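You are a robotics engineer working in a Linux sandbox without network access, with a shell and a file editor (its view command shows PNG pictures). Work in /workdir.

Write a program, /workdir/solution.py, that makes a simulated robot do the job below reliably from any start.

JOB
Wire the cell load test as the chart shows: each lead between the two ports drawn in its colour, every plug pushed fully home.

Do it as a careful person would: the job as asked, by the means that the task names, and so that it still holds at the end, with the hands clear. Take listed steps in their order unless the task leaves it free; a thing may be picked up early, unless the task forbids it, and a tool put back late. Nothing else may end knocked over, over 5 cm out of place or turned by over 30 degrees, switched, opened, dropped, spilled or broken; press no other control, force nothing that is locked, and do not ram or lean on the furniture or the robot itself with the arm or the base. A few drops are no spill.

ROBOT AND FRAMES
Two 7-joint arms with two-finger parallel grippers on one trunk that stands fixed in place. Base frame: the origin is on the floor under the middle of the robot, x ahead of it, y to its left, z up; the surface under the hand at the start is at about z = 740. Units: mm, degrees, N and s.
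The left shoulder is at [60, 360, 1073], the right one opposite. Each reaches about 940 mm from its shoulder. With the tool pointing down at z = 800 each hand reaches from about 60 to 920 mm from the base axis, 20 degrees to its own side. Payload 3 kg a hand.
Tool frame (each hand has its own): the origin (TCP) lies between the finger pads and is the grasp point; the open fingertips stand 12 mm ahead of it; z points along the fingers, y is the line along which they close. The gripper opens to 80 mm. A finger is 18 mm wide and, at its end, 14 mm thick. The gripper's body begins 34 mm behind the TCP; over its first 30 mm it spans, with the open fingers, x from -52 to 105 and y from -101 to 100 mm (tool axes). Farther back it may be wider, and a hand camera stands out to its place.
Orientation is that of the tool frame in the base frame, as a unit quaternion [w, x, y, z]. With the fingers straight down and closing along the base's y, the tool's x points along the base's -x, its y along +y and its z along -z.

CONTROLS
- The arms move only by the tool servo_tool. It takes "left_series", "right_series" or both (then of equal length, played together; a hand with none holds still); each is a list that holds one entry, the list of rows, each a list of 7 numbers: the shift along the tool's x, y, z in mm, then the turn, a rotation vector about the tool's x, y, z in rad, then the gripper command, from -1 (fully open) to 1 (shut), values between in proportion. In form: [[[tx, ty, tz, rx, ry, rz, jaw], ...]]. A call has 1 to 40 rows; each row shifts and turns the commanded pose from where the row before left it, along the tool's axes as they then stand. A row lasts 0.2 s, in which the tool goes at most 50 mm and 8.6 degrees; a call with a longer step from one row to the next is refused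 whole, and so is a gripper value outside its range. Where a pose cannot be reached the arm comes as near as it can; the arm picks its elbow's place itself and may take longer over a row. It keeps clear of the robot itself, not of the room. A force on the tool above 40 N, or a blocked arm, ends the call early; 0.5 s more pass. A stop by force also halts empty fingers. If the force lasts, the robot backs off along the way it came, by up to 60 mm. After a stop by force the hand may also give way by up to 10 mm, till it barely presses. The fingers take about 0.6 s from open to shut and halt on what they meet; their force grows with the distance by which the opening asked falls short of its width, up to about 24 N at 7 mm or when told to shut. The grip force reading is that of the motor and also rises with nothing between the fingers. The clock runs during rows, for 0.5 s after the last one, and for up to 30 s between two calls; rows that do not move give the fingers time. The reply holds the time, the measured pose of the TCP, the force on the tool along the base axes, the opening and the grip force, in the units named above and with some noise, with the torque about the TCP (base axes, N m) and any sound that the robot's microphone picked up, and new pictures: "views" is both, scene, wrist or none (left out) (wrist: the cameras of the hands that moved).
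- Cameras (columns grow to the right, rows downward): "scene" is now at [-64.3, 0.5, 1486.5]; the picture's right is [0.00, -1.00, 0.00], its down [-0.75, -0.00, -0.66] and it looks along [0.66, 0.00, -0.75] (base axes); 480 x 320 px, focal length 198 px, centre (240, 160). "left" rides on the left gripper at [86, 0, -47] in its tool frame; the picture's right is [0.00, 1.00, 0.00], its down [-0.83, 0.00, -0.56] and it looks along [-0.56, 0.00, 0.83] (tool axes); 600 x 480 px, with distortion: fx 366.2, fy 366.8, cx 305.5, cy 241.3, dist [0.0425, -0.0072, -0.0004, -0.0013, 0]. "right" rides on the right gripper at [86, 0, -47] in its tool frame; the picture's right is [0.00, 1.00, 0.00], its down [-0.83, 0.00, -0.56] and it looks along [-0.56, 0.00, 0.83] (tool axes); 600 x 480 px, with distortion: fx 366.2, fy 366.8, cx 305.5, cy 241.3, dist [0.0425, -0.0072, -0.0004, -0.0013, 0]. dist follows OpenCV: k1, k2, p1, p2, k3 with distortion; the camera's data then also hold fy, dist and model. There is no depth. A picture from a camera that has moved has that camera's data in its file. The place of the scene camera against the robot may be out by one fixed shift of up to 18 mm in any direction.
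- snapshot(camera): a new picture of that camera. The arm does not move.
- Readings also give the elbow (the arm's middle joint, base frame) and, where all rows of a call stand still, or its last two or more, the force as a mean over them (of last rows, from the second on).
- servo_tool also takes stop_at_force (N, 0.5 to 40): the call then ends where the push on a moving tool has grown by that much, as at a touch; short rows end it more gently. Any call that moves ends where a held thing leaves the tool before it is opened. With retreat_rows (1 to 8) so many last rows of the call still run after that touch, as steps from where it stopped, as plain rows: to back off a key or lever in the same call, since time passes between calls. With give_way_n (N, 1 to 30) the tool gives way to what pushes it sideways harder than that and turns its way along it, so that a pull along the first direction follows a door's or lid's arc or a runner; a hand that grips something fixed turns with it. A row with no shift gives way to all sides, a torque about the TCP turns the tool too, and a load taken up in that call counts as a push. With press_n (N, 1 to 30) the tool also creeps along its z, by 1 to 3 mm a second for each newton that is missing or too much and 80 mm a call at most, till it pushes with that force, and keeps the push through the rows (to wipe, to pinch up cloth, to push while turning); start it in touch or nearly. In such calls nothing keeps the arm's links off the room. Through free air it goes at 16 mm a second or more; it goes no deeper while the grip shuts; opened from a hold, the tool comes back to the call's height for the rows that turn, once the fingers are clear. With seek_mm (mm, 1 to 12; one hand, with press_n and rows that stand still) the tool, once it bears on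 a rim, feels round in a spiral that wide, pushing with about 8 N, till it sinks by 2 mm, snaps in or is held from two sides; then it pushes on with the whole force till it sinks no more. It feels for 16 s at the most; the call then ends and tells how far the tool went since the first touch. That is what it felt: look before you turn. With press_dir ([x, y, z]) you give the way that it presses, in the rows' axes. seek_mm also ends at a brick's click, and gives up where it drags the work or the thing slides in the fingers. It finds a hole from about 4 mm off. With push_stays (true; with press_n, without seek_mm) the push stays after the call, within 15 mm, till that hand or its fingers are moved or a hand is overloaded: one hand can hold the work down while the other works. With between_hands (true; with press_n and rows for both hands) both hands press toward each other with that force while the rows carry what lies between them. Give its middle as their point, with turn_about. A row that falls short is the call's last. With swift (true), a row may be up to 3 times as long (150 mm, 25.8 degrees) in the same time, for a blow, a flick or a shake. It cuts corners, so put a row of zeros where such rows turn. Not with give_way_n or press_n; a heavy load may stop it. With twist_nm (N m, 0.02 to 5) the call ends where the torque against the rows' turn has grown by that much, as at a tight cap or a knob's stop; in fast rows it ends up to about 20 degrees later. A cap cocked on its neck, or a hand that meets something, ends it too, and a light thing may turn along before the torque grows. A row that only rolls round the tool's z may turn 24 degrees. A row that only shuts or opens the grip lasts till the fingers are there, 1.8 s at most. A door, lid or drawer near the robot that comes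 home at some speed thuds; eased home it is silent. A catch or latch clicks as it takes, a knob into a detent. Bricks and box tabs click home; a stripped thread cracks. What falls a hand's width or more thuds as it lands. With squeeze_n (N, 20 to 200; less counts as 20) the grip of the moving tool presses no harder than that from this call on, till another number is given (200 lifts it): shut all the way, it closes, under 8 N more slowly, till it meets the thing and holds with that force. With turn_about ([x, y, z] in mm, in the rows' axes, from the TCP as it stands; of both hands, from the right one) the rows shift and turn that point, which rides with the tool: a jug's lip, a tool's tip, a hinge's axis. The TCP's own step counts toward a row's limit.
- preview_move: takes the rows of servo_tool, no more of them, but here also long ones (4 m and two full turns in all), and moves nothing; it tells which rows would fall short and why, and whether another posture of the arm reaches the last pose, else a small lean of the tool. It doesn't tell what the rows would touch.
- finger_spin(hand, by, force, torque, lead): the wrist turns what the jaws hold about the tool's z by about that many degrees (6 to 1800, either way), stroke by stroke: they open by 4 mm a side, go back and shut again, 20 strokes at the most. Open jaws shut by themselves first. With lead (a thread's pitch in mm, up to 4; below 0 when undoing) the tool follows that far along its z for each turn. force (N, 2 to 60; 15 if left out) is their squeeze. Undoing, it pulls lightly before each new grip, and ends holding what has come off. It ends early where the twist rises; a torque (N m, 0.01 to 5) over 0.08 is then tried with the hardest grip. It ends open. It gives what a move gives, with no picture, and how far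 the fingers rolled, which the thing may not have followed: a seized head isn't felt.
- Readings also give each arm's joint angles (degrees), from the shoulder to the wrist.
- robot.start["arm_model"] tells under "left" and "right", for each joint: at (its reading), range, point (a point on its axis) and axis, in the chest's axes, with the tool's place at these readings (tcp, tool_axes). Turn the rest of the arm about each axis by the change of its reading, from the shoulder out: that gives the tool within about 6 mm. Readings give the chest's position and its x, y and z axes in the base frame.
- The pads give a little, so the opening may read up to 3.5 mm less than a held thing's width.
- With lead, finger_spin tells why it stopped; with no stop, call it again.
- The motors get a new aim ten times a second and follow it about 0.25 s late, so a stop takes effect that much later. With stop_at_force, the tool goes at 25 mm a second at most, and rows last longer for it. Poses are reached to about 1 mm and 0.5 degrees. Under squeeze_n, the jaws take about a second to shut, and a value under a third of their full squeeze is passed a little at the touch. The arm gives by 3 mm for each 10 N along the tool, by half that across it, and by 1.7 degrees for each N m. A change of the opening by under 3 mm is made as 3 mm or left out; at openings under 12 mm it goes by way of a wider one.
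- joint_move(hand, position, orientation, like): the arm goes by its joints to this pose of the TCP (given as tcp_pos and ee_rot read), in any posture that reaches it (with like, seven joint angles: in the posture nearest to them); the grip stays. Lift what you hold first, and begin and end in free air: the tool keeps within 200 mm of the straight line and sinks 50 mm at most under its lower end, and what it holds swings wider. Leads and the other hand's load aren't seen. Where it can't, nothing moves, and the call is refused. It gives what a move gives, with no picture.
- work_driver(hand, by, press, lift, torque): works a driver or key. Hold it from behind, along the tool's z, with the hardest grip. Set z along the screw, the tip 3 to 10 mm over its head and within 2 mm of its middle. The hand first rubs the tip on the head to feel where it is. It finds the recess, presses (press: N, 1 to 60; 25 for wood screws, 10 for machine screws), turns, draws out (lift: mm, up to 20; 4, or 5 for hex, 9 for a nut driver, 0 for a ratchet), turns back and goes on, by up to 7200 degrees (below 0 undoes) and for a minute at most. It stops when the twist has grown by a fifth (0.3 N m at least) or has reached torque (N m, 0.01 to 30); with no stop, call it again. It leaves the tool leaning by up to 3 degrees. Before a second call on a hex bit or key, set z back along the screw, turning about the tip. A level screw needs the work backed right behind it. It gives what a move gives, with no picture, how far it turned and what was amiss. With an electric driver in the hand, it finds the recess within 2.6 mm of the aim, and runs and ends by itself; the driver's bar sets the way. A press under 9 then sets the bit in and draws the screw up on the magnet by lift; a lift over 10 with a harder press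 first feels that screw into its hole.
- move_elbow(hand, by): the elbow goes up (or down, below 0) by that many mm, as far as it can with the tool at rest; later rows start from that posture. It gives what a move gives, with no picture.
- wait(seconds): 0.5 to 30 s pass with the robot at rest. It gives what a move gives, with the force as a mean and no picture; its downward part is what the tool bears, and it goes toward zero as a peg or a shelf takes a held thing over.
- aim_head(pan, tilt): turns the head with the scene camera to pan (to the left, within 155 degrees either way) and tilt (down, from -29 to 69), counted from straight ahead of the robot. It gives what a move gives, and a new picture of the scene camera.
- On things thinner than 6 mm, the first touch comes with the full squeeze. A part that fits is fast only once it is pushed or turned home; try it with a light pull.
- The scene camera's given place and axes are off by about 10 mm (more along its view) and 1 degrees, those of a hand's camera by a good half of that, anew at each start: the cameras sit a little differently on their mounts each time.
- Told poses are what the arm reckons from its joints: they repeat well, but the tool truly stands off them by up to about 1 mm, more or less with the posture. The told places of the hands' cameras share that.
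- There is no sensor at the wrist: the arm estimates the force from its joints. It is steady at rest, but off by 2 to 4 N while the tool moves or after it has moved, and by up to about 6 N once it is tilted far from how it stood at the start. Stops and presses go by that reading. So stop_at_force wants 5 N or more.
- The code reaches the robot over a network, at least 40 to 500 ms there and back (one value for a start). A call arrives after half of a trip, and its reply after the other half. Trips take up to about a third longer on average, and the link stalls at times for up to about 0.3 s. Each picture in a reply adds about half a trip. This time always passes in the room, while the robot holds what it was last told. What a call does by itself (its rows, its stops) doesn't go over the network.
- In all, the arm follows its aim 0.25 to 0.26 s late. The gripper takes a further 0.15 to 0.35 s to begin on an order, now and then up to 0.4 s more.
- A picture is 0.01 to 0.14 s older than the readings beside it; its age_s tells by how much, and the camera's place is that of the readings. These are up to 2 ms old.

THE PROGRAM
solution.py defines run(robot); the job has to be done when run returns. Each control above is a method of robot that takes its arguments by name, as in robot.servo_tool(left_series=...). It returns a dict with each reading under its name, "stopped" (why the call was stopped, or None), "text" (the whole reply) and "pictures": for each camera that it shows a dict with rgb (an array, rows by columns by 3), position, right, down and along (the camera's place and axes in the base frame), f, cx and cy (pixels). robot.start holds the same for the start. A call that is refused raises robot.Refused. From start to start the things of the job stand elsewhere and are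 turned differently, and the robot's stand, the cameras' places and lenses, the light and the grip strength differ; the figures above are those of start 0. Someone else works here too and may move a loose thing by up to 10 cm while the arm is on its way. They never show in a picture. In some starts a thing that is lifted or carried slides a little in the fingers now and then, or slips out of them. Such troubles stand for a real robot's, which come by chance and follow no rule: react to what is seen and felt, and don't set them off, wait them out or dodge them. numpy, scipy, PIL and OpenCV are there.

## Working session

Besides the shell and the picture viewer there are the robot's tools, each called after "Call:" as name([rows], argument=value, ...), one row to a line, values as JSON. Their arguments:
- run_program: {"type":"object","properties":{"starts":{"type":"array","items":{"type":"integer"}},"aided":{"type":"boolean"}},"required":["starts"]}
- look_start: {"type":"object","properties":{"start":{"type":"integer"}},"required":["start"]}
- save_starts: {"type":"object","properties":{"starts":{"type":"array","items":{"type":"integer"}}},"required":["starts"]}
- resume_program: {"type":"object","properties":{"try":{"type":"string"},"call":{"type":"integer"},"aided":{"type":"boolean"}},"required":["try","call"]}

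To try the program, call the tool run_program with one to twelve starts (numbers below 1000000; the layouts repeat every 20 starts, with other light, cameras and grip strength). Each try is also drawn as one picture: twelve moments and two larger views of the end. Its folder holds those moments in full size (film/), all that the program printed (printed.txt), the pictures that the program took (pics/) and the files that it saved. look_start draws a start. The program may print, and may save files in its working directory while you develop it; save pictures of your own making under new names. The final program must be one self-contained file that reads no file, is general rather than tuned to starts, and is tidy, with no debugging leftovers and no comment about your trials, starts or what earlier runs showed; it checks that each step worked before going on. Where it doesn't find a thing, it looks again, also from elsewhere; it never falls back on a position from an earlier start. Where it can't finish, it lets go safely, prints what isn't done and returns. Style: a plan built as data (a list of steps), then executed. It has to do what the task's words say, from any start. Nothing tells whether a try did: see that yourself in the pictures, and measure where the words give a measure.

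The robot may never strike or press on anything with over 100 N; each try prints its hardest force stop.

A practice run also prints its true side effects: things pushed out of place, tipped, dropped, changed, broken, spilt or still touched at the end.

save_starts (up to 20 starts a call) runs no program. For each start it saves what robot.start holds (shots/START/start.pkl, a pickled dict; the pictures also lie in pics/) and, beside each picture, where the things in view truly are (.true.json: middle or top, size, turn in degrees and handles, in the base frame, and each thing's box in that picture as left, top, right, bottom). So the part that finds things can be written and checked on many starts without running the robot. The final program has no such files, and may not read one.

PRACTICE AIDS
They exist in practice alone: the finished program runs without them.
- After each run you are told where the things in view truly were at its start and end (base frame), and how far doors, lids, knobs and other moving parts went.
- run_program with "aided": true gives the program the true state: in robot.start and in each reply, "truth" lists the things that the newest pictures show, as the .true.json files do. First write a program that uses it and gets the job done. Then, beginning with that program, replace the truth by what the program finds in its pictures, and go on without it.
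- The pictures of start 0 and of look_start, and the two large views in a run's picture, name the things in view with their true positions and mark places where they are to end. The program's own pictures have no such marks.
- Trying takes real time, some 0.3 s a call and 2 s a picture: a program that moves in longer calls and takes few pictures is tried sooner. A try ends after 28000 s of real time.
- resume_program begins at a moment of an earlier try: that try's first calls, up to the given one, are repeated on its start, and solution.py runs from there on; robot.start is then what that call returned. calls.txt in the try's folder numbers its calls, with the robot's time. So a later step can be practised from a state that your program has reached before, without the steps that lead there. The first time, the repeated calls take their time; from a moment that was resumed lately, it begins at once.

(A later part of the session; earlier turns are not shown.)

```bash
cd /workdir && ls && wc -l src/*.py dev_tail.py && cat mk.sh tr.sh && cat src/a_base.py src/b_bench.py
```

```text
P0.pkl
cal0.pkl
camx.py
dev_tail.py
dl.py
final.py
lib0.py
lib1.py
mk.sh
mont.py
pics
runs
shots
solution.py
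src
start0
t1.py
t10.py
t11.py
t2.py
t3.py
t4.py
t5.py
t6.py
t7.py
t8.py
t9.py
tr.sh
view
vt.py
x1.py
x2.py
  191 src/a_base.py
   96 src/b_bench.py
  191 src/c_see.py
  223 src/d_table.py
  156 src/d_z_plan.py
   96 src/e_rig.py
  316 src/f_job.py
   72 dev_tail.py
 1341 total
cd /workdir; cat src/*.py > final.py; cat final.py dev_tail.py "$@" > solution.py; python3 -c "import solution" && rm -rf __pycache__
# compact trace
grep -v "plan\|held a\|# \|mount\|locate_b\|calibrate\|study_ch\|carried.*True\|press.*True\|^  File\|^    [a-z^~].*(\|^ *[~^]" runs/$1/trace.txt | tr '\n' ' ' | sed 's/\[/\n[/g; s/  */ /g; s/along //g; s/tilt //g; s/open //g; s/clutter /c/g; s/moved /m/g; s/\.0 / /g;s/grasp //g' | cut -c1-${2:-190}
"""Wire the cell load test: every lead between the two sockets that the chart draws in its colour.

Units are mm, degrees and N; places are in the robot's base frame unless said otherwise.
"""
from dataclasses import dataclass, replace
from itertools import combinations, permutations, product

import cv2
import numpy as np
from scipy.optimize import least_squares
from scipy.spatial.transform import Rotation

HANDS = ("left", "right")
COLOURS = ("red", "yellow", "green", "blue", "black")
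SIDE = {"left": 1.0, "right": -1.0}
OTHER = {"left": "right", "right": "left"}
UP = np.array([0.0, 0.0, 1.0])

# The bench: sockets counted from the left, red and black by turns.
TABLE_Z = 740.0
SOCKET_Z = TABLE_Z + 26.0
SOCKET_OFFSETS = np.array([0, 40, 116, 156, 196, 236, 312, 352, 428, 468]) - 234.0
SOCKET_NAMES = ("VOLTS +", "VOLTS -", "CELL S+", "CELL S-", "CELL OUT+", "CELL OUT-",
                "AMPS +", "AMPS -", "LOAD +", "LOAD -")
SOCKET_RADIUS = 7.8
PANELS_HALF = 275.0
INSTRUMENT_TOP = TABLE_Z + 59.0
MAT_LEFT, MAT_RIGHT, MAT_FRONT = 293.0, -308.0, 340.0

# A plug, along its axis from the middle of its body; the pin points forward.
BODY_HALF = 16.0
PIN_END = 33.0
SLEEVE_END = -27.0
SEATED_OUT = 15.5
BODY_RADIUS = 6.0
CORD_LENGTH = 340.0
LYING_Z = TABLE_Z + BODY_RADIUS

# The robot.
SHOULDER = {"left": np.array([60.0, 360.0, 1073.0]), "right": np.array([60.0, -360.0, 1073.0])}
YAW_RANGE = {"left": (-172.0, 95.0), "right": (-110.0, 172.0)}
LONGEST_STRETCH = 700.0
FINGERS_DOWN = np.diag([-1.0, 1.0, -1.0])


class Trouble(Exception):
    """A step could not be done."""


# ---------------------------------------------------------------- geometry

def heading(yaw):
    yaw = np.radians(yaw)
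    return np.stack([np.cos(yaw), np.sin(yaw), np.zeros_like(yaw)], -1)


def bearing(vector):
    return np.degrees(np.arctan2(vector[..., 1], vector[..., 0]))


def length(vector):
    return np.linalg.norm(vector, axis=-1)


def wrap(angle):
    return (angle + 180.0) % 360.0 - 180.0


def ramp(value, start, end):
    """0 at start and before, 1 at end and beyond."""
    return np.clip((value - start) / (end - start), 0.0, 1.0)


def unit(vector):
    return vector / np.linalg.norm(vector, axis=-1, keepdims=True)


def at_height(points, z):
    return np.asarray(points, float) * [1.0, 1.0, 0.0] + z * UP


def attitude(yaw=0.0, tilt=0.0, roll=0.0):
    """Tool axes with the fingers down and the camera facing yaw; tilt swings the fingers forward."""
    return Rotation.from_euler("ZYX", [yaw, -tilt, roll], degrees=True).as_matrix() @ FINGERS_DOWN


def stretch(hand, position, axes):
    """Distance from shoulder to wrist with the tool at this pose; the straight arm spans 719."""
    flange = np.asarray(position) - 207.0 * axes[:, 2] - SHOULDER[hand]
    along = flange @ axes[:, 2]
    across = length(flange - along[..., None] * axes[:, 2])
    return np.hypot(along, across - 88.0)


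def look_up(image, pixels):
    """The image's values at an array of (column, row) places."""
    flat = np.asarray(pixels, np.float32).reshape(-1, 2)
    grid = np.resize(flat, (len(flat) // 256 + 1, 256, 2))
    values = cv2.remap(image, grid, None, cv2.INTER_LINEAR, borderMode=cv2.BORDER_REPLICATE)
    return values.reshape((-1,) + image.shape[2:])[:len(flat)].reshape(np.shape(pixels)[:-1] + image.shape[2:])


class View:
    """A picture with its camera, corrected by the measured error of the camera's mount."""

    def __init__(self, picture, mount=np.zeros(6)):
        self.picture = picture
        self.rgb = np.ascontiguousarray(picture["rgb"])
        u, _, vt = np.linalg.svd(np.array([picture[k] for k in ("right", "down", "along")]).T)
        told = u @ vt
        self.position = np.array(picture["position"], float) + told @ mount[:3]
        self.axes = told @ Rotation.from_rotvec(mount[3:], degrees=True).as_matrix()
        self.matrix = np.array([[picture["f"], 0.0, picture["cx"]],
                                [0.0, picture.get("fy", picture["f"]), picture["cy"]],
                                [0.0, 0.0, 1.0]])
        self.distortion = np.array(picture.get("dist", np.zeros(5)), float)
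        self.hidden = np.zeros(self.rgb.shape[:2], np.uint8)

    def hide(self, corners):
        """Marks the part of the picture that a body with these corners covers."""
        cv2.fillConvexPoly(self.hidden, cv2.convexHull(np.rint(self.project(corners)).astype(np.int32)), 1)

    def project(self, points):
        """Pixels of points; those behind or far beside the camera land far outside the picture."""
        local = (np.asarray(points, float) - self.position) @ self.axes
        depth = np.maximum(local[..., 2], 1e-3)
        x, y = (np.clip(local[..., i] / depth, -1.6, 1.6) for i in (0, 1))
        k1, k2, p1, p2, k3 = self.distortion
        r2 = x * x + y * y
        gain = 1 + r2 * (k1 + r2 * (k2 + r2 * k3))
        bent = np.stack([x * gain + 2 * p1 * x * y + p2 * (r2 + 2 * x * x),
                         y * gain + 2 * p2 * x * y + p1 * (r2 + 2 * y * y)], -1)
        return bent * self.matrix.diagonal()[:2] + self.matrix[:2, 2]

    def rays(self, pixels):
        flat = cv2.undistortPoints(np.asarray(pixels, float).reshape(-1, 1, 2),
                                   self.matrix, self.distortion).reshape(-1, 2)
        return unit(np.c_[flat, np.ones(len(flat))] @ self.axes.T)

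    def shows(self, points, margin=1.0):
        pixels = self.project(points)
        size = np.array(self.rgb.shape[1::-1]) - 1
        return np.all((pixels >= margin) & (pixels <= size - margin), axis=-1)

    def meets(self, point, z):
        """Where the line of sight to a point is at this height."""
        ray = point - self.position
        return self.position + ray * (z - self.position[2]) / ray[2]

    def in_sight(self, points):
        return self.shows(points) & (self.sample(points, self.hidden) == 0)

    def sample(self, points, image=None):
        """The picture (or an image of its size) at the pixels of an array of points."""
        image = self.rgb.astype(np.float32) if image is None else image
        return look_up(image, self.project(points))


@dataclass
class Bench:
    """The row of sockets: its middle, and the direction in which plugs go in."""
    middle: np.ndarray
    yaw: float

    @property
    def inward(self):
        return heading(self.yaw)

    @property
    def leftward(self):
        return heading(self.yaw + 90.0)

    @property
    def sockets(self):
        return self.middle - SOCKET_OFFSETS[:, None] * self.leftward

    def place(self, out, left, z):
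        """The point that far out from the panels and that far left of the row's middle."""
        out, left, z = (np.asarray(v, float)[..., None] for v in (out, left, z))
        return at_height(self.middle, 0.0) - out * self.inward + left * self.leftward + z * UP

    def out(self, points):
        return (self.middle - np.asarray(points)) @ self.inward

    def left(self, points):
        return (np.asarray(points) - self.middle) @ self.leftward

    def off_mat(self, points):
        """How far points lie outside the mat."""
        out, left = self.out(points), self.left(points)
        return np.maximum.reduce([0.0 * out, -out, out - MAT_FRONT, left - MAT_LEFT, MAT_RIGHT - left])


# ---------------------------------------------------------------- seeing the instruments

def log_colour(rgb):
    return np.log(np.asarray(rgb, np.float32) + 8.0)


def find_bench(view):
    """The pose of the socket row that fits a picture from above best, and how well it fits."""
    cell = 2.0
    xs, ys = np.arange(450.0, 1000.0, cell), np.arange(-750.0, 750.0, cell)
    grid = np.stack(np.meshgrid(xs, ys, [SOCKET_Z], indexing="ij"), -1)[:, :, 0]
    colour = cv2.GaussianBlur(log_colour(view.sample(grid)), (0, 0), 1.3)
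    seen = view.shows(grid, 12)

    def stands_out(value):
        return np.minimum(value - np.roll(value, 8, 1), value - np.roll(value, -8, 1)) * seen

    # Red sockets lack green, black ones lack every colour; both against the panel to each side.
    red = np.minimum(stands_out(colour[..., 0] - colour[..., 1]), stands_out(-colour[..., 1]))
    black = np.minimum(stands_out(-colour[..., 1]), stands_out(-colour[..., 0]) + 0.15)
    marks = [cv2.dilate(np.clip(m / 0.3, -0.3, 1.0), np.ones((3, 3))) for m in (red, black)]
    best = (-1.0, None)
    for yaw in np.arange(-24.0, 24.1, 1.0):
        total = np.zeros(seen.shape, np.float32)
        for index, offset in enumerate(SOCKET_OFFSETS):
            shift = np.rint(offset * heading(yaw + 90.0)[:2] / cell).astype(int)
            total += np.roll(marks[index % 2], shift, (0, 1))
        total = cv2.GaussianBlur(total, (0, 0), 0.8)
        peak = np.unravel_index(total.argmax(), total.shape)
        if total[peak] > best[0]:
            best = (float(total[peak]), Bench(grid[peak].copy(), float(yaw)))
    return best[1], best[0]


def find_socket(view, bench, guess, reach):
    """The middle of the socket disc within reach of a guess on the panels' plane, or None."""
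    angles = np.linspace(0, 2 * np.pi, 40, endpoint=False)
    spokes = np.cos(angles)[:, None] * bench.leftward + np.sin(angles)[:, None] * UP
    image = cv2.GaussianBlur(log_colour(view.rgb), (0, 0), 0.7)
    steps = np.arange(-reach, reach + 0.1, 1.0)
    tries = (guess + steps[:, None, None] * bench.leftward + steps[None, :, None] * UP).reshape(-1, 1, 3)
    inner, outer = (view.sample(tries + r * spokes, image) for r in (6.0, 9.6))
    contrast = np.linalg.norm(inner - outer, axis=-1)
    centre = tries[np.percentile(contrast, 20, axis=1).argmax(), 0]

    radii = np.arange(5.2, 10.5, 0.2)
    design = np.c_[np.cos(angles), np.sin(angles), np.ones(len(angles))]
    smooth = cv2.GaussianBlur(view.rgb.astype(np.float32), (0, 0), 0.7)
    for _ in range(3):
        points = centre + spokes[:, None] * radii[:, None]
        if not view.shows(points).all():
            return None
        edge = np.linalg.norm(np.gradient(view.sample(points, smooth), axis=1), axis=2)
        edge = np.maximum(edge - 0.6 * edge.max(1, keepdims=True), 1e-6)
        rim = edge @ radii / edge.sum(1)
        weight = np.ones(len(angles))
        for _ in range(6):
            fit = np.linalg.lstsq(design * weight[:, None], rim * weight, rcond=None)[0]
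            error = rim - design @ fit
            weight = 1 / np.sqrt(1 + (error / 0.2) ** 2)
        centre = centre + fit[0] * bench.leftward + fit[1] * UP
    round_enough = np.mean(np.abs(error) < 0.35) > 0.8 and abs(fit[2] - SOCKET_RADIUS) < 0.9
    return centre if round_enough else None


def sight_sockets(view, bench, reach):
    """Pixels of the free sockets that the view shows well, by their number."""
    found = {}
    for index, socket in enumerate(bench.sockets):
        ray = socket - view.position
        if view.shows(socket, 10) and np.linalg.norm(ray) < 330 and unit(ray) @ bench.inward > 0.45:
            centre = find_socket(view, bench, socket, reach)
            if centre is not None:
                found[index] = view.project(centre)
    return found


def fit_mount(pictures, bench):
    """A hand camera's mount error and the row's pose as that hand sees it, and the misfit in px."""
    mount = np.zeros(6)
    for reach in (14, 4):
        sightings = [sight_sockets(View(picture, mount), bench, reach) for picture in pictures]
        if sum(len(found) >= 2 for found in sightings) < 5:
            raise Trouble("too few sockets seen to calibrate the camera")

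        def misfit(x):
            sockets = Bench(x[6:9], x[9]).sockets
            errors = [(View(picture, x[:6]).project(sockets[list(found)]) - list(found.values())).ravel()
                      for picture, found in zip(pictures, sightings) if found]
            return np.concatenate(errors + [x[:3] / 12.0, x[3:6] / 1.5, [(x[8] - SOCKET_Z) / 0.7]])

        fit = least_squares(misfit, np.r_[mount, bench.middle, bench.yaw], loss="soft_l1", f_scale=0.7)
        mount, bench = fit.x[:6], Bench(fit.x[6:9], float(fit.x[9]))
    return mount, bench, float(np.median(np.abs(fit.fun[:-7])))
```

```bash
cd /workdir && cat src/c_see.py
```

```text
# ---------------------------------------------------------------- reading the chart

# How much of the paper's red, green and blue each ink takes away.
INKS = unit(np.array([[0.15, 1.0, 1.0], [0.02, 0.12, 1.0], [1.0, 0.25, 0.75], [1.0, 0.6, 0.02], [1.0, 1.0, 1.0]]))


def read_chart(view):
    """The colour drawn at each port from left to right, or None.

    A line across the paper just under the drawn instruments cuts one stroke for each port.
    """
    upright = view.rgb[::-1, ::-1] if view.axes[2, 1] > 0 else view.rgb
    colour = cv2.GaussianBlur(log_colour(upright), (1, 5), 1.2)
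    paper = cv2.morphologyEx(colour, cv2.MORPH_CLOSE, np.ones((1, 15), np.uint8))
    light = paper.min(2)
    white = (light > np.percentile(light, 95) - 0.45) & (paper.max(2) - light < 0.25)
    ink = (paper - colour) * white[..., None]
    columns = np.arange(ink.shape[1])
    votes = {}
    for slope in np.arange(-0.1, 0.101, 0.02):
        for row in range(32, ink.shape[0] - 32):
            line = ink[np.rint(row + slope * (columns - columns.mean())).astype(int), columns]
            ends = np.flatnonzero(np.diff(np.r_[0, line.max(1) > 0.45, 0])).reshape(-1, 2)
            if len(ends) == len(SOCKET_NAMES):
                names = tuple(COLOURS[np.argmax(INKS @ line[a:b].sum(0))] for a, b in ends)
                if all(names.count(name) == 2 for name in COLOURS):
                    votes[names] = votes.get(names, 0) + 1
    if votes and max(votes.values()) >= max(8, 0.8 * sum(votes.values())):
        return max(votes, key=votes.get)
    return None


# ---------------------------------------------------------------- seeing the leads

# Colours against the mat's, as logarithms of red/green, blue/green and green, with their spreads.
# The five leads come first, then the mat, then the other things around.
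TINTS = np.array([[1.28, 0.14, -0.66], [0.51, -1.05, 0.30], [-0.45, -0.35, 0.00], [-0.13, 0.76, -0.26],
                  [0.35, 0.18, -0.95], [0.00, 0.00, -0.10], [0.42, 0.18, 0.15], [0.66, -0.10, 0.20],
                  [0.85, -0.15, -1.20], [1.00, -0.75, 0.00], [0.62, 0.04, -0.50]], np.float32)
SPREADS = np.array([[0.26, 0.16, 0.35], [0.14, 0.30, 0.35], [0.17, 0.11, 0.40], [0.15, 0.20, 0.35],
                    [0.12, 0.10, 0.30], [0.10, 0.08, 0.35], [0.12, 0.10, 0.35], [0.10, 0.10, 0.40],
                    [0.16, 0.14, 0.45], [0.15, 0.25, 0.40], [0.17, 0.08, 0.28]], np.float32)
MAT = len(COLOURS)


def shares(view):
    """For each pixel, the part that each of the five leads has in it."""
    colour = log_colour(cv2.GaussianBlur(view.rgb.astype(np.float32), (0, 0), 0.6))
    tint = np.stack([colour[..., 0] - colour[..., 1], colour[..., 2] - colour[..., 1], colour[..., 1]], -1)
    coarse = tint[::4, ::4].reshape(-1, 3)
    greenish = (np.abs(coarse[:, 0] + 0.5) < 0.25) & (np.abs(coarse[:, 1] + 0.15) < 0.13)
    tint -= np.median(coarse[greenish] if greenish.sum() > 50 else coarse, axis=0)
    misfit = tint ** 2 @ (SPREADS ** -2).T - 2 * tint @ (TINTS / SPREADS ** 2).T + ((TINTS / SPREADS) ** 2).sum(1)
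    likely = np.exp(-0.35 * (misfit - misfit.min(-1, keepdims=True)))
    parts = likely[..., :MAT] * ((view.hidden == 0) / likely.sum(-1))[..., None]

    # At a lead's blurred edge a pixel is partly mat; unmixing the two keeps bright leads from looking fat.
    def linear(tints):
        return np.exp(np.stack([tints[..., 0] + tints[..., 2], tints[..., 1] + tints[..., 2], tints[..., 2]], -1))

    for index in range(COLOURS.index("black")):
        mix = linear(tint) @ np.linalg.pinv(np.array([linear(TINTS[index]), np.ones(3)], np.float32))
        parts[..., index] *= ramp(mix[..., 0] / np.maximum(mix.sum(-1), 0.05), 0.2, 0.7)
    parts[..., -1] = ramp(parts[..., -1], 0.12, 0.6)
    return parts.astype(np.float32)


@dataclass(eq=False)
class Plug:
    """A plug: the middle of its body and where its pin points."""
    colour: str
    centre: np.ndarray
    yaw: float
    score: float = 0.0

    def point(self, along, aside=0.0):
        along, aside = (np.asarray(v, float)[..., None] for v in (along, aside))
        return self.centre + along * heading(self.yaw) + aside * heading(self.yaw + 90.0)


# Patches round a plug's middle (along, aside) and what the lead's colour there counts for.
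# The first two are the body's flanks, of which only the poorer counts: a cord cannot fill both.
PLUG_PATCHES = ((np.arange(-13, 13.1, 2), (-4.5, -3.0), 0.6),
                (np.arange(-13, 13.1, 2), (3.0, 4.5), 0.6),
                (np.arange(-13, 13.1, 2), (-1.0, 1.0), 0.2),
                (np.arange(-25, -17, 2), (-1.5, 0.0, 1.5), 0.12),
                (np.arange(-35, -26, 2), (-1.0, 0.0, 1.0), 0.08),
                (np.arange(-13, 13.1, 2), (-10.5, -8.5, 8.5, 10.5), -0.6),
                (np.arange(21, 27.1, 2), (-5.0, -3.5, 3.5, 5.0), -0.25),
                (np.arange(-28, -21, 2), (-7.0, -5.5, 5.5, 7.0), -0.15),
                (np.arange(37, 46, 2), (-3.0, 0.0, 3.0), -0.12))


class Scene:
    """A view, sorted into the leads' colours."""

    def __init__(self, view, bench):
        self.view, self.bench = view, bench
        self.shares = shares(view)

    def leads(self, points):
        """For each of an array of points, how likely it shows each of the five leads."""
        leads = self.view.sample(points, self.shares) * self.view.shows(points)[..., None]
        dark_edge = (self.bench.left(points) > MAT_LEFT - 3.0) | (self.bench.out(points) > MAT_FRONT - 3.0)
        leads[dark_edge, COLOURS.index("black")] = 0.0
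        return leads

    def share(self, points, colour):
        return self.leads(points)[..., COLOURS.index(colour)]

    def match(self, plug, shifts, turns):
        """The best fitting pose among the plug's, shifted and turned by these amounts."""
        half = 60.0
        patch = plug.point(*np.meshgrid(*[np.arange(-half, half + 0.1)] * 2))
        leads = self.leads(patch)
        own = leads[..., COLOURS.index(plug.colour)]
        covered = own + 0.5 * (leads.sum(-1) - own)
        offsets = np.stack(np.meshgrid(shifts, shifts), -1).reshape(-1, 1, 2) + half
        turned = Plug(plug.colour, np.zeros(3), turns[:, None, None])
        terms = []
        for along, aside, weight in PLUG_PATCHES:
            spots = turned.point(*(axis.ravel() for axis in np.meshgrid(along, aside)))[..., :2] + offsets
            terms.append(weight * look_up(covered if weight > 0 else np.ascontiguousarray(own), spots).mean(-1))
        scores = np.minimum(terms[0], terms[1]) + sum(terms[2:])
        turn, shift = np.unravel_index(scores.argmax(), scores.shape)
        return Plug(plug.colour, plug.point(*(offsets[shift, 0] - half)), wrap(plug.yaw + turns[turn]), float(scores.max()))

    def refine(self, plug):
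        """Centres the pose on the edges of the body, as far as they are free."""
        along, across = np.arange(-13.0, 13.1, 1.0), np.arange(-10.0, 10.01, 0.25)
        for _ in range(3):
            cuts = self.share(plug.point(along[:, None], across[None, :]), plug.colour)
            width = cuts.sum(1) * 0.25
            middle = cuts @ across * 0.25 / np.maximum(width, 1e-3)
            good = np.abs(width - np.clip(np.median(width), 11.0, 14.0)) < 1.2
            if good.sum() < 8 or np.ptp(along[good]) < 14:
                break
            slope, offset = np.polyfit(along[good], middle[good], 1)
            steps = np.arange(-24.0, 24.01, 0.25)
            flanks = self.share(plug.point(steps[:, None], offset + slope * steps[:, None] + [-4.6, 4.6]), plug.colour).mean(1)
            shift = flanks @ steps / flanks.sum() if abs(flanks.sum() * 0.25 - 2 * BODY_HALF - 2) < 4.5 else 0.0
            plug = Plug(plug.colour, plug.point(shift, offset), wrap(plug.yaw + np.degrees(np.arctan(slope))), plug.score)
        return plug

    def locate(self, plug):
        """The exact pose of a plug that is expected about here, or None."""
        plug = self.match(plug, np.arange(-10, 10.1, 2), np.arange(-18, 18.1, 6))
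        plug = self.match(plug, np.arange(-2, 2.1, 1), np.arange(-4, 4.1, 2))
        return self.refine(plug) if plug.score > 0.62 else None

    def stands_out(self, plug):
        """How far the rear of a plug's body is behind where it would be at this pose; None if it is hidden."""
        steps = np.arange(6.0, 32.0, 0.25)
        leads = self.leads(plug.point(-steps[:, None], np.arange(-8.0, 8.1, 0.25)) - 4.5 * UP)
        width = leads[..., COLOURS.index(plug.colour)].sum(1) * 0.25
        rear = np.argmax(width < width[:12].mean() - 2.2)
        foreign = (leads.sum((1, 2)) * 0.25 - width)[:rear + 12]
        return steps[rear] - BODY_HALF if rear and 10.0 < width[:12].mean() < 14.5 and foreign.max() < 3.0 else None

    def find_plugs(self, colour, grid, leads):
        """The plugs of a colour within a map of the leads, on a grid of 1 mm on the table."""
        own = np.ascontiguousarray(leads[..., COLOURS.index(colour)])
        body = cv2.getStructuringElement(cv2.MORPH_ELLIPSE, (9, 9)).astype(np.float32)
        thick = cv2.filter2D(own, -1, body / body.sum())
        thick = np.where(thick > 0.62, cv2.GaussianBlur(own, (0, 0), 7.0), 0.0)
        thick[cv2.blur(own, (41, 41)) > 0.6] = 0.0
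        plugs = []
        for _ in range(14):
            peak = np.unravel_index(thick.argmax(), thick.shape)
            if thick[peak] < 0.2:
                break
            cv2.circle(thick, peak[::-1], 12, 0.0, -1)
            plug = self.match(Plug(colour, grid[peak], 0.0), np.arange(-8, 8.1, 2), np.arange(0, 360, 12))
            plug = self.match(plug, np.arange(-3, 3.1, 1), np.arange(-9, 9.1, 3))
            if plug.score > 0.45:
                plugs.append(self.refine(plug))
        return distinct(plugs)


def distinct(plugs):
    """The plugs, best first, without repeated sightings of one and the same."""
    kept = []
    for plug in sorted(plugs, key=lambda p: -p.score):
        axis = plug.point(np.array([-10.0, 0.0, 10.0]))
        if all(other.colour != plug.colour
               or np.linalg.norm(other.point(np.arange(-24.0, 17.0, 4.0))[:, None] - axis, axis=-1).min() > 8.0
               for other in kept):
            kept.append(plug)
    return kept
```

```bash
cd /workdir && cat src/d_table.py src/d_z_plan.py
```

```text
# ---------------------------------------------------------------- the state of the bench

def seated_plug(bench, socket, colour=""):
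    return Plug(colour, bench.sockets[socket] - SEATED_OUT * bench.inward, bench.yaw)


def cord_curve(one, other):
    """The line that a cord is likely to take between two plugs."""
    start, end = (plug.point(SLEEVE_END) for plug in (one, other))
    t = np.linspace(0.0, 1.0, 21)[:, None]
    handle = 200.0
    for _ in range(6):
        curve = ((1 - t) ** 3 * start + 3 * t * (1 - t) ** 2 * (start - handle * heading(one.yaw))
                 + 3 * t ** 2 * (1 - t) * (end - handle * heading(other.yaw)) + t ** 3 * end)
        handle *= (CORD_LENGTH / length(np.diff(curve, axis=0)).sum()) ** 1.5
    return curve


def trace_cord(seen, plug, reach=CORD_LENGTH):
    """The cord as far as it can be followed from a plug: a pose every 5 mm, facing back to the plug."""
    own = COLOURS.index(plug.colour)
    turns = np.arange(-24.0, 24.1, 3.0)
    trail, unseen = [Plug(plug.colour, at_height(plug.point(SLEEVE_END), TABLE_Z + 3.0), plug.yaw)], 0
    while len(trail) <= reach / 5.0 and unseen < 5:
        tries = Plug(plug.colour, trail[-1].centre, trail[-1].yaw + turns[:, None])
        leads = seen.leads(tries.point(np.arange(-18.0, -2.0, 2.0))).mean(1)
        score = 0.75 * leads[:, own] + 0.25 * leads.sum(1) + 0.1 - 0.003 * np.abs(turns)
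        unseen = unseen + 1 if leads[:, own].max() < 0.25 else 0
        weight = np.maximum(score - 0.8 * score.max(), 0.0)
        yaw = wrap(trail[-1].yaw + weight @ turns / weight.sum())
        trail.append(Plug(plug.colour, trail[-1].centre - 5.0 * heading(yaw), yaw))
    return trail[:len(trail) - unseen]


class Table:
    """What a survey shows: which sockets hold their plug, where the loose plugs lie, and all cords."""

    def __init__(self, scenes, bench, wiring, plugged, setbacks):
        self.scenes, self.bench, self.wiring, self.setbacks = scenes, bench, wiring, setbacks
        self.grid = bench.place(*np.meshgrid(np.arange(0.0, 380.0), np.arange(-420.0, 420.0), indexing="ij"), LYING_Z)
        distances = np.array([length(self.grid - scene.view.position) + 1e3 * ~scene.view.in_sight(self.grid)
                              for scene in scenes])
        maps = [scene.leads(self.grid - 2.0 * UP) * (bench.out(self.grid) > 4.0)[..., None] for scene in scenes]
        self.map = np.choose(distances.argmin(0)[..., None], maps)
        maps = [leads * (distance < distances.min(0) + 60.0)[..., None] for leads, distance in zip(maps, distances)]
        self.seated = {socket: seated_plug(bench, socket, wiring[socket]) for socket in plugged if self.holds_plug(socket)}
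        self.loose = {}
        for colour in COLOURS:
            found = [replace(plug, score=self.trust(plug))
                     for scene, leads in zip(scenes, maps) for plug in scene.find_plugs(colour, self.grid, leads)
                     if not self.is_seated(plug, scene.view)]
            self.loose[colour] = [plug for plug in distinct(found) if plug.score > 0.55][:len(self.free_sockets(colour))]

    def holds_plug(self, socket):
        """False if the pictures show that the plug has left its socket."""
        body = seated_plug(self.bench, socket).point(np.arange(-13.0, 6.0, 2.0)[:, None], np.array([-3.5, 0.0, 3.5]))
        seen = [scene.leads(body).mean((0, 1)) for scene in self.scenes if scene.view.in_sight(body).all()]
        own = COLOURS.index(self.wiring[socket])
        return max((0.4 * leads[own] + 0.6 * leads.sum() for leads in seen), default=1.0) > 0.5

    def is_seated(self, plug, view):
        """Whether a sighting is that of a plug in a socket, taken for one on the mat."""
        raised = view.meets(plug.centre, SOCKET_Z)
        return any(length(other.point(np.arange(-30.0, 21.0, 5.0)) - raised).min() < 8.0
                   for other in self.seated.values() if other.colour == plug.colour)

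    def failures(self, plug):
        """How often a try at this plug has failed where it lies now."""
        return sum(other.colour == plug.colour and length(other.centre - plug.centre) < 8.0 for other in self.setbacks)

    def trust(self, plug):
        return plug.score - 0.02 * self.failures(plug) - 0.15 * ramp(self.bench.off_mat(plug.centre), 0.0, 15.0)

    def free_sockets(self, colour):
        return [socket for socket, drawn in enumerate(self.wiring) if drawn == colour and socket not in self.seated]

    def plugs(self):
        return [plug for plugs in self.loose.values() for plug in plugs] + list(self.seated.values())

    def others(self, plug):
        return [other for other in self.plugs() if other is not plug]

    def partner(self, plug):
        return next((other for other in self.others(plug) if other.colour == plug.colour), None)

    def missing(self):
        return [colour for colour in COLOURS if len(self.loose[colour]) < len(self.free_sockets(colour))]

    def at(self, image, points):
        """An image on the survey's grid, read at points."""
        return look_up(image, np.stack([self.bench.left(points) + 420.0, self.bench.out(points)], -1))

    def leads(self, points):
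        return self.at(self.map, points)

    def trail(self, plug, reach=CORD_LENGTH):
        """The traced cord of a loose plug, or of one in a socket."""
        view = min((scene.view for scene in self.scenes), key=lambda view: length(view.position - plug.centre))
        return trace_cord(self, replace(plug, centre=view.meets(plug.centre, LYING_Z)), reach)

    def covers(self):
        """The pairs of colours (upper, lower) of unfinished leads of which one lies across the other."""
        lines = {colour: np.vstack([pose.point(-np.arange(5.0)) for plug in self.plugs() if plug.colour == colour
                                    for pose in self.trail(plug, 0.55 * CORD_LENGTH)])
                 for colour in COLOURS if self.loose[colour]}
        pairs = set()
        for one, other in combinations(lines, 2):
            for crossing in lines[one][length(lines[one][:, None] - lines[other]).min(1) < 1.0]:
                shown = [np.percentile(self.leads(line[length(line - crossing) < 7.0])[:, COLOURS.index(colour)], 15)
                         for colour, line in ((one, lines[one]), (other, lines[other]))]
                pairs.add((one, other) if shown[0] > shown[1] else (other, one))
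        return pairs

    def clearance(self, colours):
        """An image of the distance to the nearest lead of these colours."""
        taken = self.map[..., [COLOURS.index(colour) for colour in colours]].sum(-1) > 0.5
        taken = cv2.morphologyEx(taken.astype(np.uint8), cv2.MORPH_OPEN, np.ones((2, 2), np.uint8))
        return cv2.distanceTransform(1 - taken, cv2.DIST_L2, 3)

    def loop_clearance(self, colour):
        """An image of the distance to the part of the mat that a lead will cover once it is plugged in."""
        ends = [seated_plug(self.bench, socket) for socket, drawn in enumerate(self.wiring) if drawn == colour]
        outline = np.vstack([ends[0].point(BODY_HALF), cord_curve(*ends), ends[1].point(BODY_HALF)])
        corners = np.c_[self.bench.left(outline) + 420.0, self.bench.out(outline)]
        free = cv2.fillPoly(np.ones(self.grid.shape[:2], np.uint8), [np.rint(corners).astype(np.int32)], 0)
        return cv2.distanceTransform(free, cv2.DIST_L2, 3)


# ---------------------------------------------------------------- choosing a grasp

GRASP_Z = TABLE_Z + 15.7
CORD_GRASP_Z = TABLE_Z + 12.9
HOVER_Z = TABLE_Z + 80.0
FINGER_THICKNESS = 14.5

# The outline of the gripper's underside, in tool axes.
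GRIPPER_RIM = np.array([(x, y, -34.0) for x in np.linspace(-52.0, 105.0, 9) for y in (-101.0, 101.0)])


@dataclass
class Grasp:
    """A hand's hold on a plug's body or, not firmly, on its cord."""
    hand: str
    jaws: Plug              # where the tool is and which way it faces
    along: float            # how far ahead of the plug's middle that is
    tilt: float
    opening: float
    clutter: np.ndarray     # how much of each lead is in the fingers' way; 1 or more in all rules it out
    cost: float

    @property
    def firm(self):
        return self.along > -BODY_HALF

    def place(self, plug):
        """Where the tool is when it holds the plug at this pose."""
        return plug.point(self.along) + (self.jaws.centre[2] - LYING_Z) * UP

    def reaches(self, bench, plug):
        return can_pose(bench, self.hand, self.place(plug), plug.yaw, self.tilt)

    def can_insert(self, bench, socket):
        return -11.0 < self.along < 5.0 and self.reaches(bench, seated_plug(bench, socket))


def can_pose(bench, hand, position, yaw, tilt):
    """Whether the arm reaches the pose with the gripper clear of the instruments."""
    low, high = YAW_RANGE[hand]
    axes = attitude(yaw, tilt)
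    rim = position + GRIPPER_RIM @ axes.T
    knocks = (bench.out(rim) < 2.0) & (np.abs(bench.left(rim)) < PANELS_HALF) & (rim[:, 2] < INSTRUMENT_TOP)
    return low <= wrap(yaw) <= high and stretch(hand, position, axes) < LONGEST_STRETCH and not knocks.any()


def clutter(seen, held, jaws, opening, others):
    """How much of each lead is in the way of fingers that come down round a plug's body or a cord."""
    on_body = jaws.centre[2] == GRASP_Z
    along, aside = np.meshgrid(np.arange(-11.0, 11.1), np.arange(-30.0, 30.1), indexing="ij")
    points = at_height(jaws.point(along, aside), LYING_Z if on_body else TABLE_Z + 3.0)
    leads = seen.leads(points)
    off_axis = np.abs((points - held.centre) @ heading(held.yaw + 90.0))
    leads[off_axis < (8.5 if on_body else 5.5), COLOURS.index(held.colour)] = 0.0
    covered = np.abs(aside) < opening / 2 + FINGER_THICKNESS
    # Fingers on a plug's body stay just above cords that lie flat; fingers on a cord do not.
    weight = np.select([off_axis < 4.0, np.abs(aside) < opening / 2 + 1.0, covered],
                       [1 / 25.0, 1 / 130.0, 1 / 700.0] if on_body else [1 / 25.0, 1 / 25.0, 1 / 30.0], 0.0)
    amounts = np.einsum("ij,ijk->k", weight, np.where(leads > 0.5, leads, 0.0))
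    for other in others:
        offset = points[covered & (np.abs(along) < 10.0)] - other.centre
        ahead, beside = offset @ heading(other.yaw), np.abs(offset @ heading(other.yaw + 90.0))
        inside = ((np.abs(ahead) < BODY_HALF) & (beside < BODY_RADIUS)) | ((np.abs(ahead - 3.0) < 30.0) & (beside < 3.0))
        amounts[COLOURS.index(other.colour)] += inside.sum() / 15.0
    return amounts


def find_grasps(seen, bench, plug, others, setbacks):
    """The ways to take a lying plug, cheapest first."""
    holds = [(plug, Plug(plug.colour, at_height(plug.point(along), GRASP_Z), wrap(plug.yaw + skew)), along,
              17.0 + 0.45 * abs(skew), abs(along + 2.0) / 40.0 + abs(skew) / 80.0)
             for along, skew in product((-2.0, -6.0, 3.0, -10.0, 11.0), (0.0, -12.0, 12.0, -24.0, 24.0))]
    holds += [(pose, replace(pose, centre=at_height(pose.centre, CORD_GRASP_Z)), SLEEVE_END - 5.0 * index,
               14.0, 0.9 + index / 25.0) for index, pose in enumerate(trace_cord(seen, plug, 130.0)) if index % 2]
    found = []
    for held, jaws, along, opening, cost in holds:
        amounts = clutter(seen, held, jaws, opening, others)
        amounts[COLOURS.index(plug.colour)] += 0.6 * sum(
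            other.colour == plug.colour and length(other.centre - jaws.centre) < 14.0 for other in setbacks)
        for hand, tilt in product(HANDS, (0.0, 6.0, 12.0) if held is plug else (0.0,)):
            if can_pose(bench, hand, jaws.centre, jaws.yaw, tilt):
                comfort = tilt / 80.0 + stretch(hand, jaws.centre, FINGERS_DOWN) / 1e4
                found.append(Grasp(hand, jaws, along, tilt, opening, amounts, cost + amounts.sum() + comfort))
    return sorted(found, key=lambda grasp: grasp.cost)


def hooked_length(seen, plug):
    """How far a plug has to be drawn back to come out from under other cords."""
    along = np.arange(SLEEVE_END, PIN_END + 4.0)
    leads = seen.leads(plug.point(along[:, None], np.array([-4.5, -3.5, 3.5, 4.5])))
    foreign = np.delete(leads, COLOURS.index(plug.colour), -1).sum(-1).mean(1)
    crossed = np.convolve(foreign, np.ones(5), "same") > 1.6
    return PIN_END + 5.0 - along[crossed][0] if crossed.any() else 0.0


# ---------------------------------------------------------------- planning

SLACK_REACH = 310.0     # two plugs of a lead can be this far apart without dragging each other
RUN_UP = 35.0           # a plug is drawn forward this far as it is laid down, to straighten the cord
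LOOP_MARGIN = 18.0      # a loose plug has to lie this far from where a finished lead will hang


@dataclass
class Step:
    """One thing to do: the Job's method of that name, called with these arguments."""
    action: str
    arguments: tuple = ()
    cost: float = 0.0


def haul_cost(plug, goal, partner):
    """What it costs to take a plug to a goal (or an array of goals), given where the lead's other plug is."""
    cost = length(goal.centre - plug.centre) / 1500.0 + np.abs(goal.yaw - plug.yaw) / 900.0
    if partner is None:
        return cost
    bend = cord_curve(plug, partner)[10]
    start = bearing(plug.centre - bend)
    swing, to_partner = (wrap(bearing(other.centre - bend) - start) for other in (goal, partner))
    passes_partner = (swing * to_partner > 0) & (np.abs(swing) > abs(to_partner))
    return cost + 0.8 * passes_partner + np.maximum(length(goal.centre - partner.centre) - SLACK_REACH, 0.0) / 120.0


def resting_poses(plug, partner):
    """Poses in which a plug will stay put, with the cord's line and a cost for each.

    The cord is springy; it rests as two straight legs and a bend, curving the way that it does now.
    """
    bend = cord_curve(plug, partner)[10]
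    way = np.sign(np.cross(plug.centre - bend, partner.centre - bend)[2]) or 1.0
    swing, leg, radius, angle = (axis.ravel()[:, None] for axis in np.meshgrid(
        np.arange(-72.0, 72.1, 8.0), np.arange(60.0, 211.0, 15.0), (27.0, 38.0), np.arange(60.0, 191.0, 10.0)))
    along = np.linspace(0.0, CORD_LENGTH, 35)
    arc = radius * np.radians(angle)
    yaws = partner.yaw + 180.0 + swing * ramp(along, 0.0, 40.0) + way * angle * np.clip((along - leg) / arc, 0.0, 1.0)
    cords = at_height(partner.point(SLEEVE_END), LYING_Z) + np.cumsum(heading(yaws[:, 1:]) * along[1], axis=1)
    spots = Plug(plug.colour, cords[:, -1] - SLEEVE_END * heading(yaws[:, -1]), yaws[:, -1])
    cost = (np.abs(swing) / 150.0 + 2.0 * ramp(CORD_LENGTH - leg - arc, 70.0, 20.0))[:, 0]
    unforced = length(cords[:, len(along) // 2] - at_height(bend, LYING_Z)) - 0.55 * length(spots.centre - plug.centre)
    return spots, cords[:, 1::2], cost + np.maximum(unforced, 0.0) / 40.0


class Planner:
    """Orders the work: upper leads first, and no finished lead may come to lie on a plug that is still loose."""

    def __init__(self, table):
        self.table, self.bench = table, table.bench
        self.unfinished = [colour for colour in COLOURS if table.loose[colour]]
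        self.loops = {colour: table.loop_clearance(colour) for colour in self.unfinished}
        self.covers = table.covers()
        loose = [plug for colour in self.unfinished for plug in table.loose[colour]]
        self.grasps = {plug: find_grasps(table, self.bench, plug, table.others(plug), table.setbacks) for plug in loose}
        self.direct = {(plug, socket): [grasp for grasp in self.grasps[plug] if grasp.can_insert(self.bench, socket)]
                       for plug in loose for socket in table.free_sockets(plug.colour)}
        self.intrudes = {(plug, colour): self.loop_distance(plug, colour) < LOOP_MARGIN
                         for plug in loose for colour in self.unfinished}
        self.pairs = {colour: self.pair_up(colour) for colour in self.unfinished}

    def loop_distance(self, plug, colour):
        return np.minimum(*(self.table.at(self.loops[colour], plug.point(along)) for along in (-12.0, 20.0)))

    def pair_up(self, colour):
        """A lead's loose plugs in their best order, each with its socket and the cost of getting there."""
        plugs, options = self.table.loose[colour], []
        for order, sockets in product(permutations(plugs), permutations(self.table.free_sockets(colour), len(plugs))):
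            partner, pairs = self.table.partner(order[0]), []
            for plug, socket in zip(order, sockets):
                goal = seated_plug(self.bench, socket)
                pairs.append((plug, socket, float(haul_cost(plug, goal, partner))))
                partner = goal
            options.append(pairs)
        return min(options, key=lambda pairs: sum(cost for _, _, cost in pairs))

    def steps_for(self, order):
        """The steps that finish the leads in this order."""
        steps, shifted, lifted = [], set(), set()

        def free(grasps, gone):
            staying = np.array([colour not in gone for colour in COLOURS])
            return (grasp for grasp in grasps if grasp.clutter @ staying < 1.0)

        def upset(colour, gone):
            """The cost of pulling a lead from under others, which drags those along."""
            uppers = {pair for pair in self.covers if pair[1] == colour and pair[0] not in gone} - lifted
            lifted.update(uppers)
            return 1.8 * len(uppers)

        def shift(plug, socket, gone):
            """Lays a plug where it is out of the way of the leads that are finished before its own."""
            grasp = next(free(self.grasps[plug], gone), None)
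            cost = (6.0 if grasp is None else 1.0 if grasp.firm else 2.0) + upset(plug.colour, gone)
            steps.append(Step("shift", (plug, socket, order[len(gone):order.index(plug.colour)]), cost))
            shifted.add(plug)

        for index, colour in enumerate(order):
            gone = order[:index]
            for later in order[index + 1:]:
                for plug, socket, _ in self.pairs[later]:
                    if plug not in shifted and self.intrudes[plug, colour]:
                        shift(plug, socket, gone)
            for plug, socket, cost in self.pairs[colour]:
                if plug not in shifted and next(free(self.direct[plug, socket], gone), None) is None:
                    shift(plug, socket, gone)
                waiting = 0.2 * index * (len(self.table.free_sockets(colour)) == 1)
                steps.append(Step("plug_in", (plug, socket), waiting + upset(colour, gone) + cost * (plug not in shifted)))
        return steps

    def plan(self):
        """The cheapest list of steps that finishes all leads in sight; awkward steps are better left for later."""
        return min((self.steps_for(order) for order in permutations(self.unfinished)),
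                   key=lambda steps: sum(step.cost * (1.0 + 0.3 / (1 + index)) for index, step in enumerate(steps)))

    def choose_spot(self, plug, socket, grasp, before):
        """Where to lay a plug: with room round it, within reach of its socket and outside these leads' loops."""
        table, bench = self.table, self.bench
        partner, goal = table.partner(plug), seated_plug(bench, socket)
        if partner is None:
            partner = Plug(plug.colour, plug.point(0.0, 50.0), plug.yaw)
        spots, cords, cost = resting_poses(plug, partner)
        room = table.clearance([colour for colour in COLOURS if colour != plug.colour])
        unfinished = table.clearance([colour for colour in self.unfinished if colour != plug.colour])
        strangers = np.array([other.centre for colour in COLOURS if colour != plug.colour
                              for other in table.loose[colour]] + [goal.centre + 1e3 * UP])
        ends = [seated_plug(bench, other).centre for other in table.free_sockets(plug.colour)]

        cost += length(spots.centre - plug.centre) / 1500.0 + 2.0 * ramp(length(spots.centre - plug.centre), 25.0, 10.0)
        cost += 2.0 * ramp(np.min([table.at(room, spots.point(along)) for along in (-14.0, 0.0, 14.0)], axis=0), 24.0, 4.0)
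        cost += 0.7 * ramp(np.min([table.at(room, spots.point(along)) for along in (-26.0, 28.0, 42.0)], axis=0), 12.0, 2.0)
        cost += 2.0 * ramp(length(spots.centre - partner.centre), 55.0, 35.0)
        cost += sum(2.5 * ramp(self.loop_distance(spots, colour), LOOP_MARGIN + 22.0, LOOP_MARGIN) for colour in before)
        cost += sum(np.maximum(length(spots.centre - end) - SLACK_REACH + 60.0, 0.0) for end in ends) / 400.0
        cost += ramp(bench.out(spots.centre), 250.0, 300.0) + ramp(bench.out(spots.centre), 110.0, 70.0)
        cost += 1.5 * ramp(length(cords[:, :, None] - strangers).min(1), 40.0, 15.0).sum(1)
        cost += 0.15 * ramp(table.at(unfinished, cords), 12.0, 4.0).sum(1)
        cost += bench.off_mat(cords).max(1) / 120.0 + ramp(bench.out(cords[:, 3:]).min(1), 60.0, 20.0)
        cost += ramp(np.abs(bench.left(cords)).max(1), MAT_LEFT, MAT_LEFT + 40.0)
        inside = (np.abs(bench.left(spots.centre)) < MAT_LEFT - 15.0) & (np.abs(bench.out(spots.centre) - 185.0) < 120.0)

        best = (np.inf, None)
        for index in np.flatnonzero(inside)[cost[inside].argsort()]:
            spot = Plug(plug.colour, spots.centre[index], wrap(spots.yaw[index]))
            if cost[index] >= best[0]:
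                break
            if grasp.reaches(bench, spot) and grasp.reaches(bench, replace(spot, centre=spot.point(-RUN_UP))):
                direct = any(all(can_pose(bench, hand, pose.centre + 10.0 * UP, pose.yaw, 6.0) for pose in (spot, goal))
                             for hand in HANDS)
                best = min(best, (cost[index] + 2.0 * (not direct), spot), key=lambda entry: entry[0])
        if best[1] is None:
            raise Trouble(f"no place to lay the {plug.colour} plug")
        return best[1]
```

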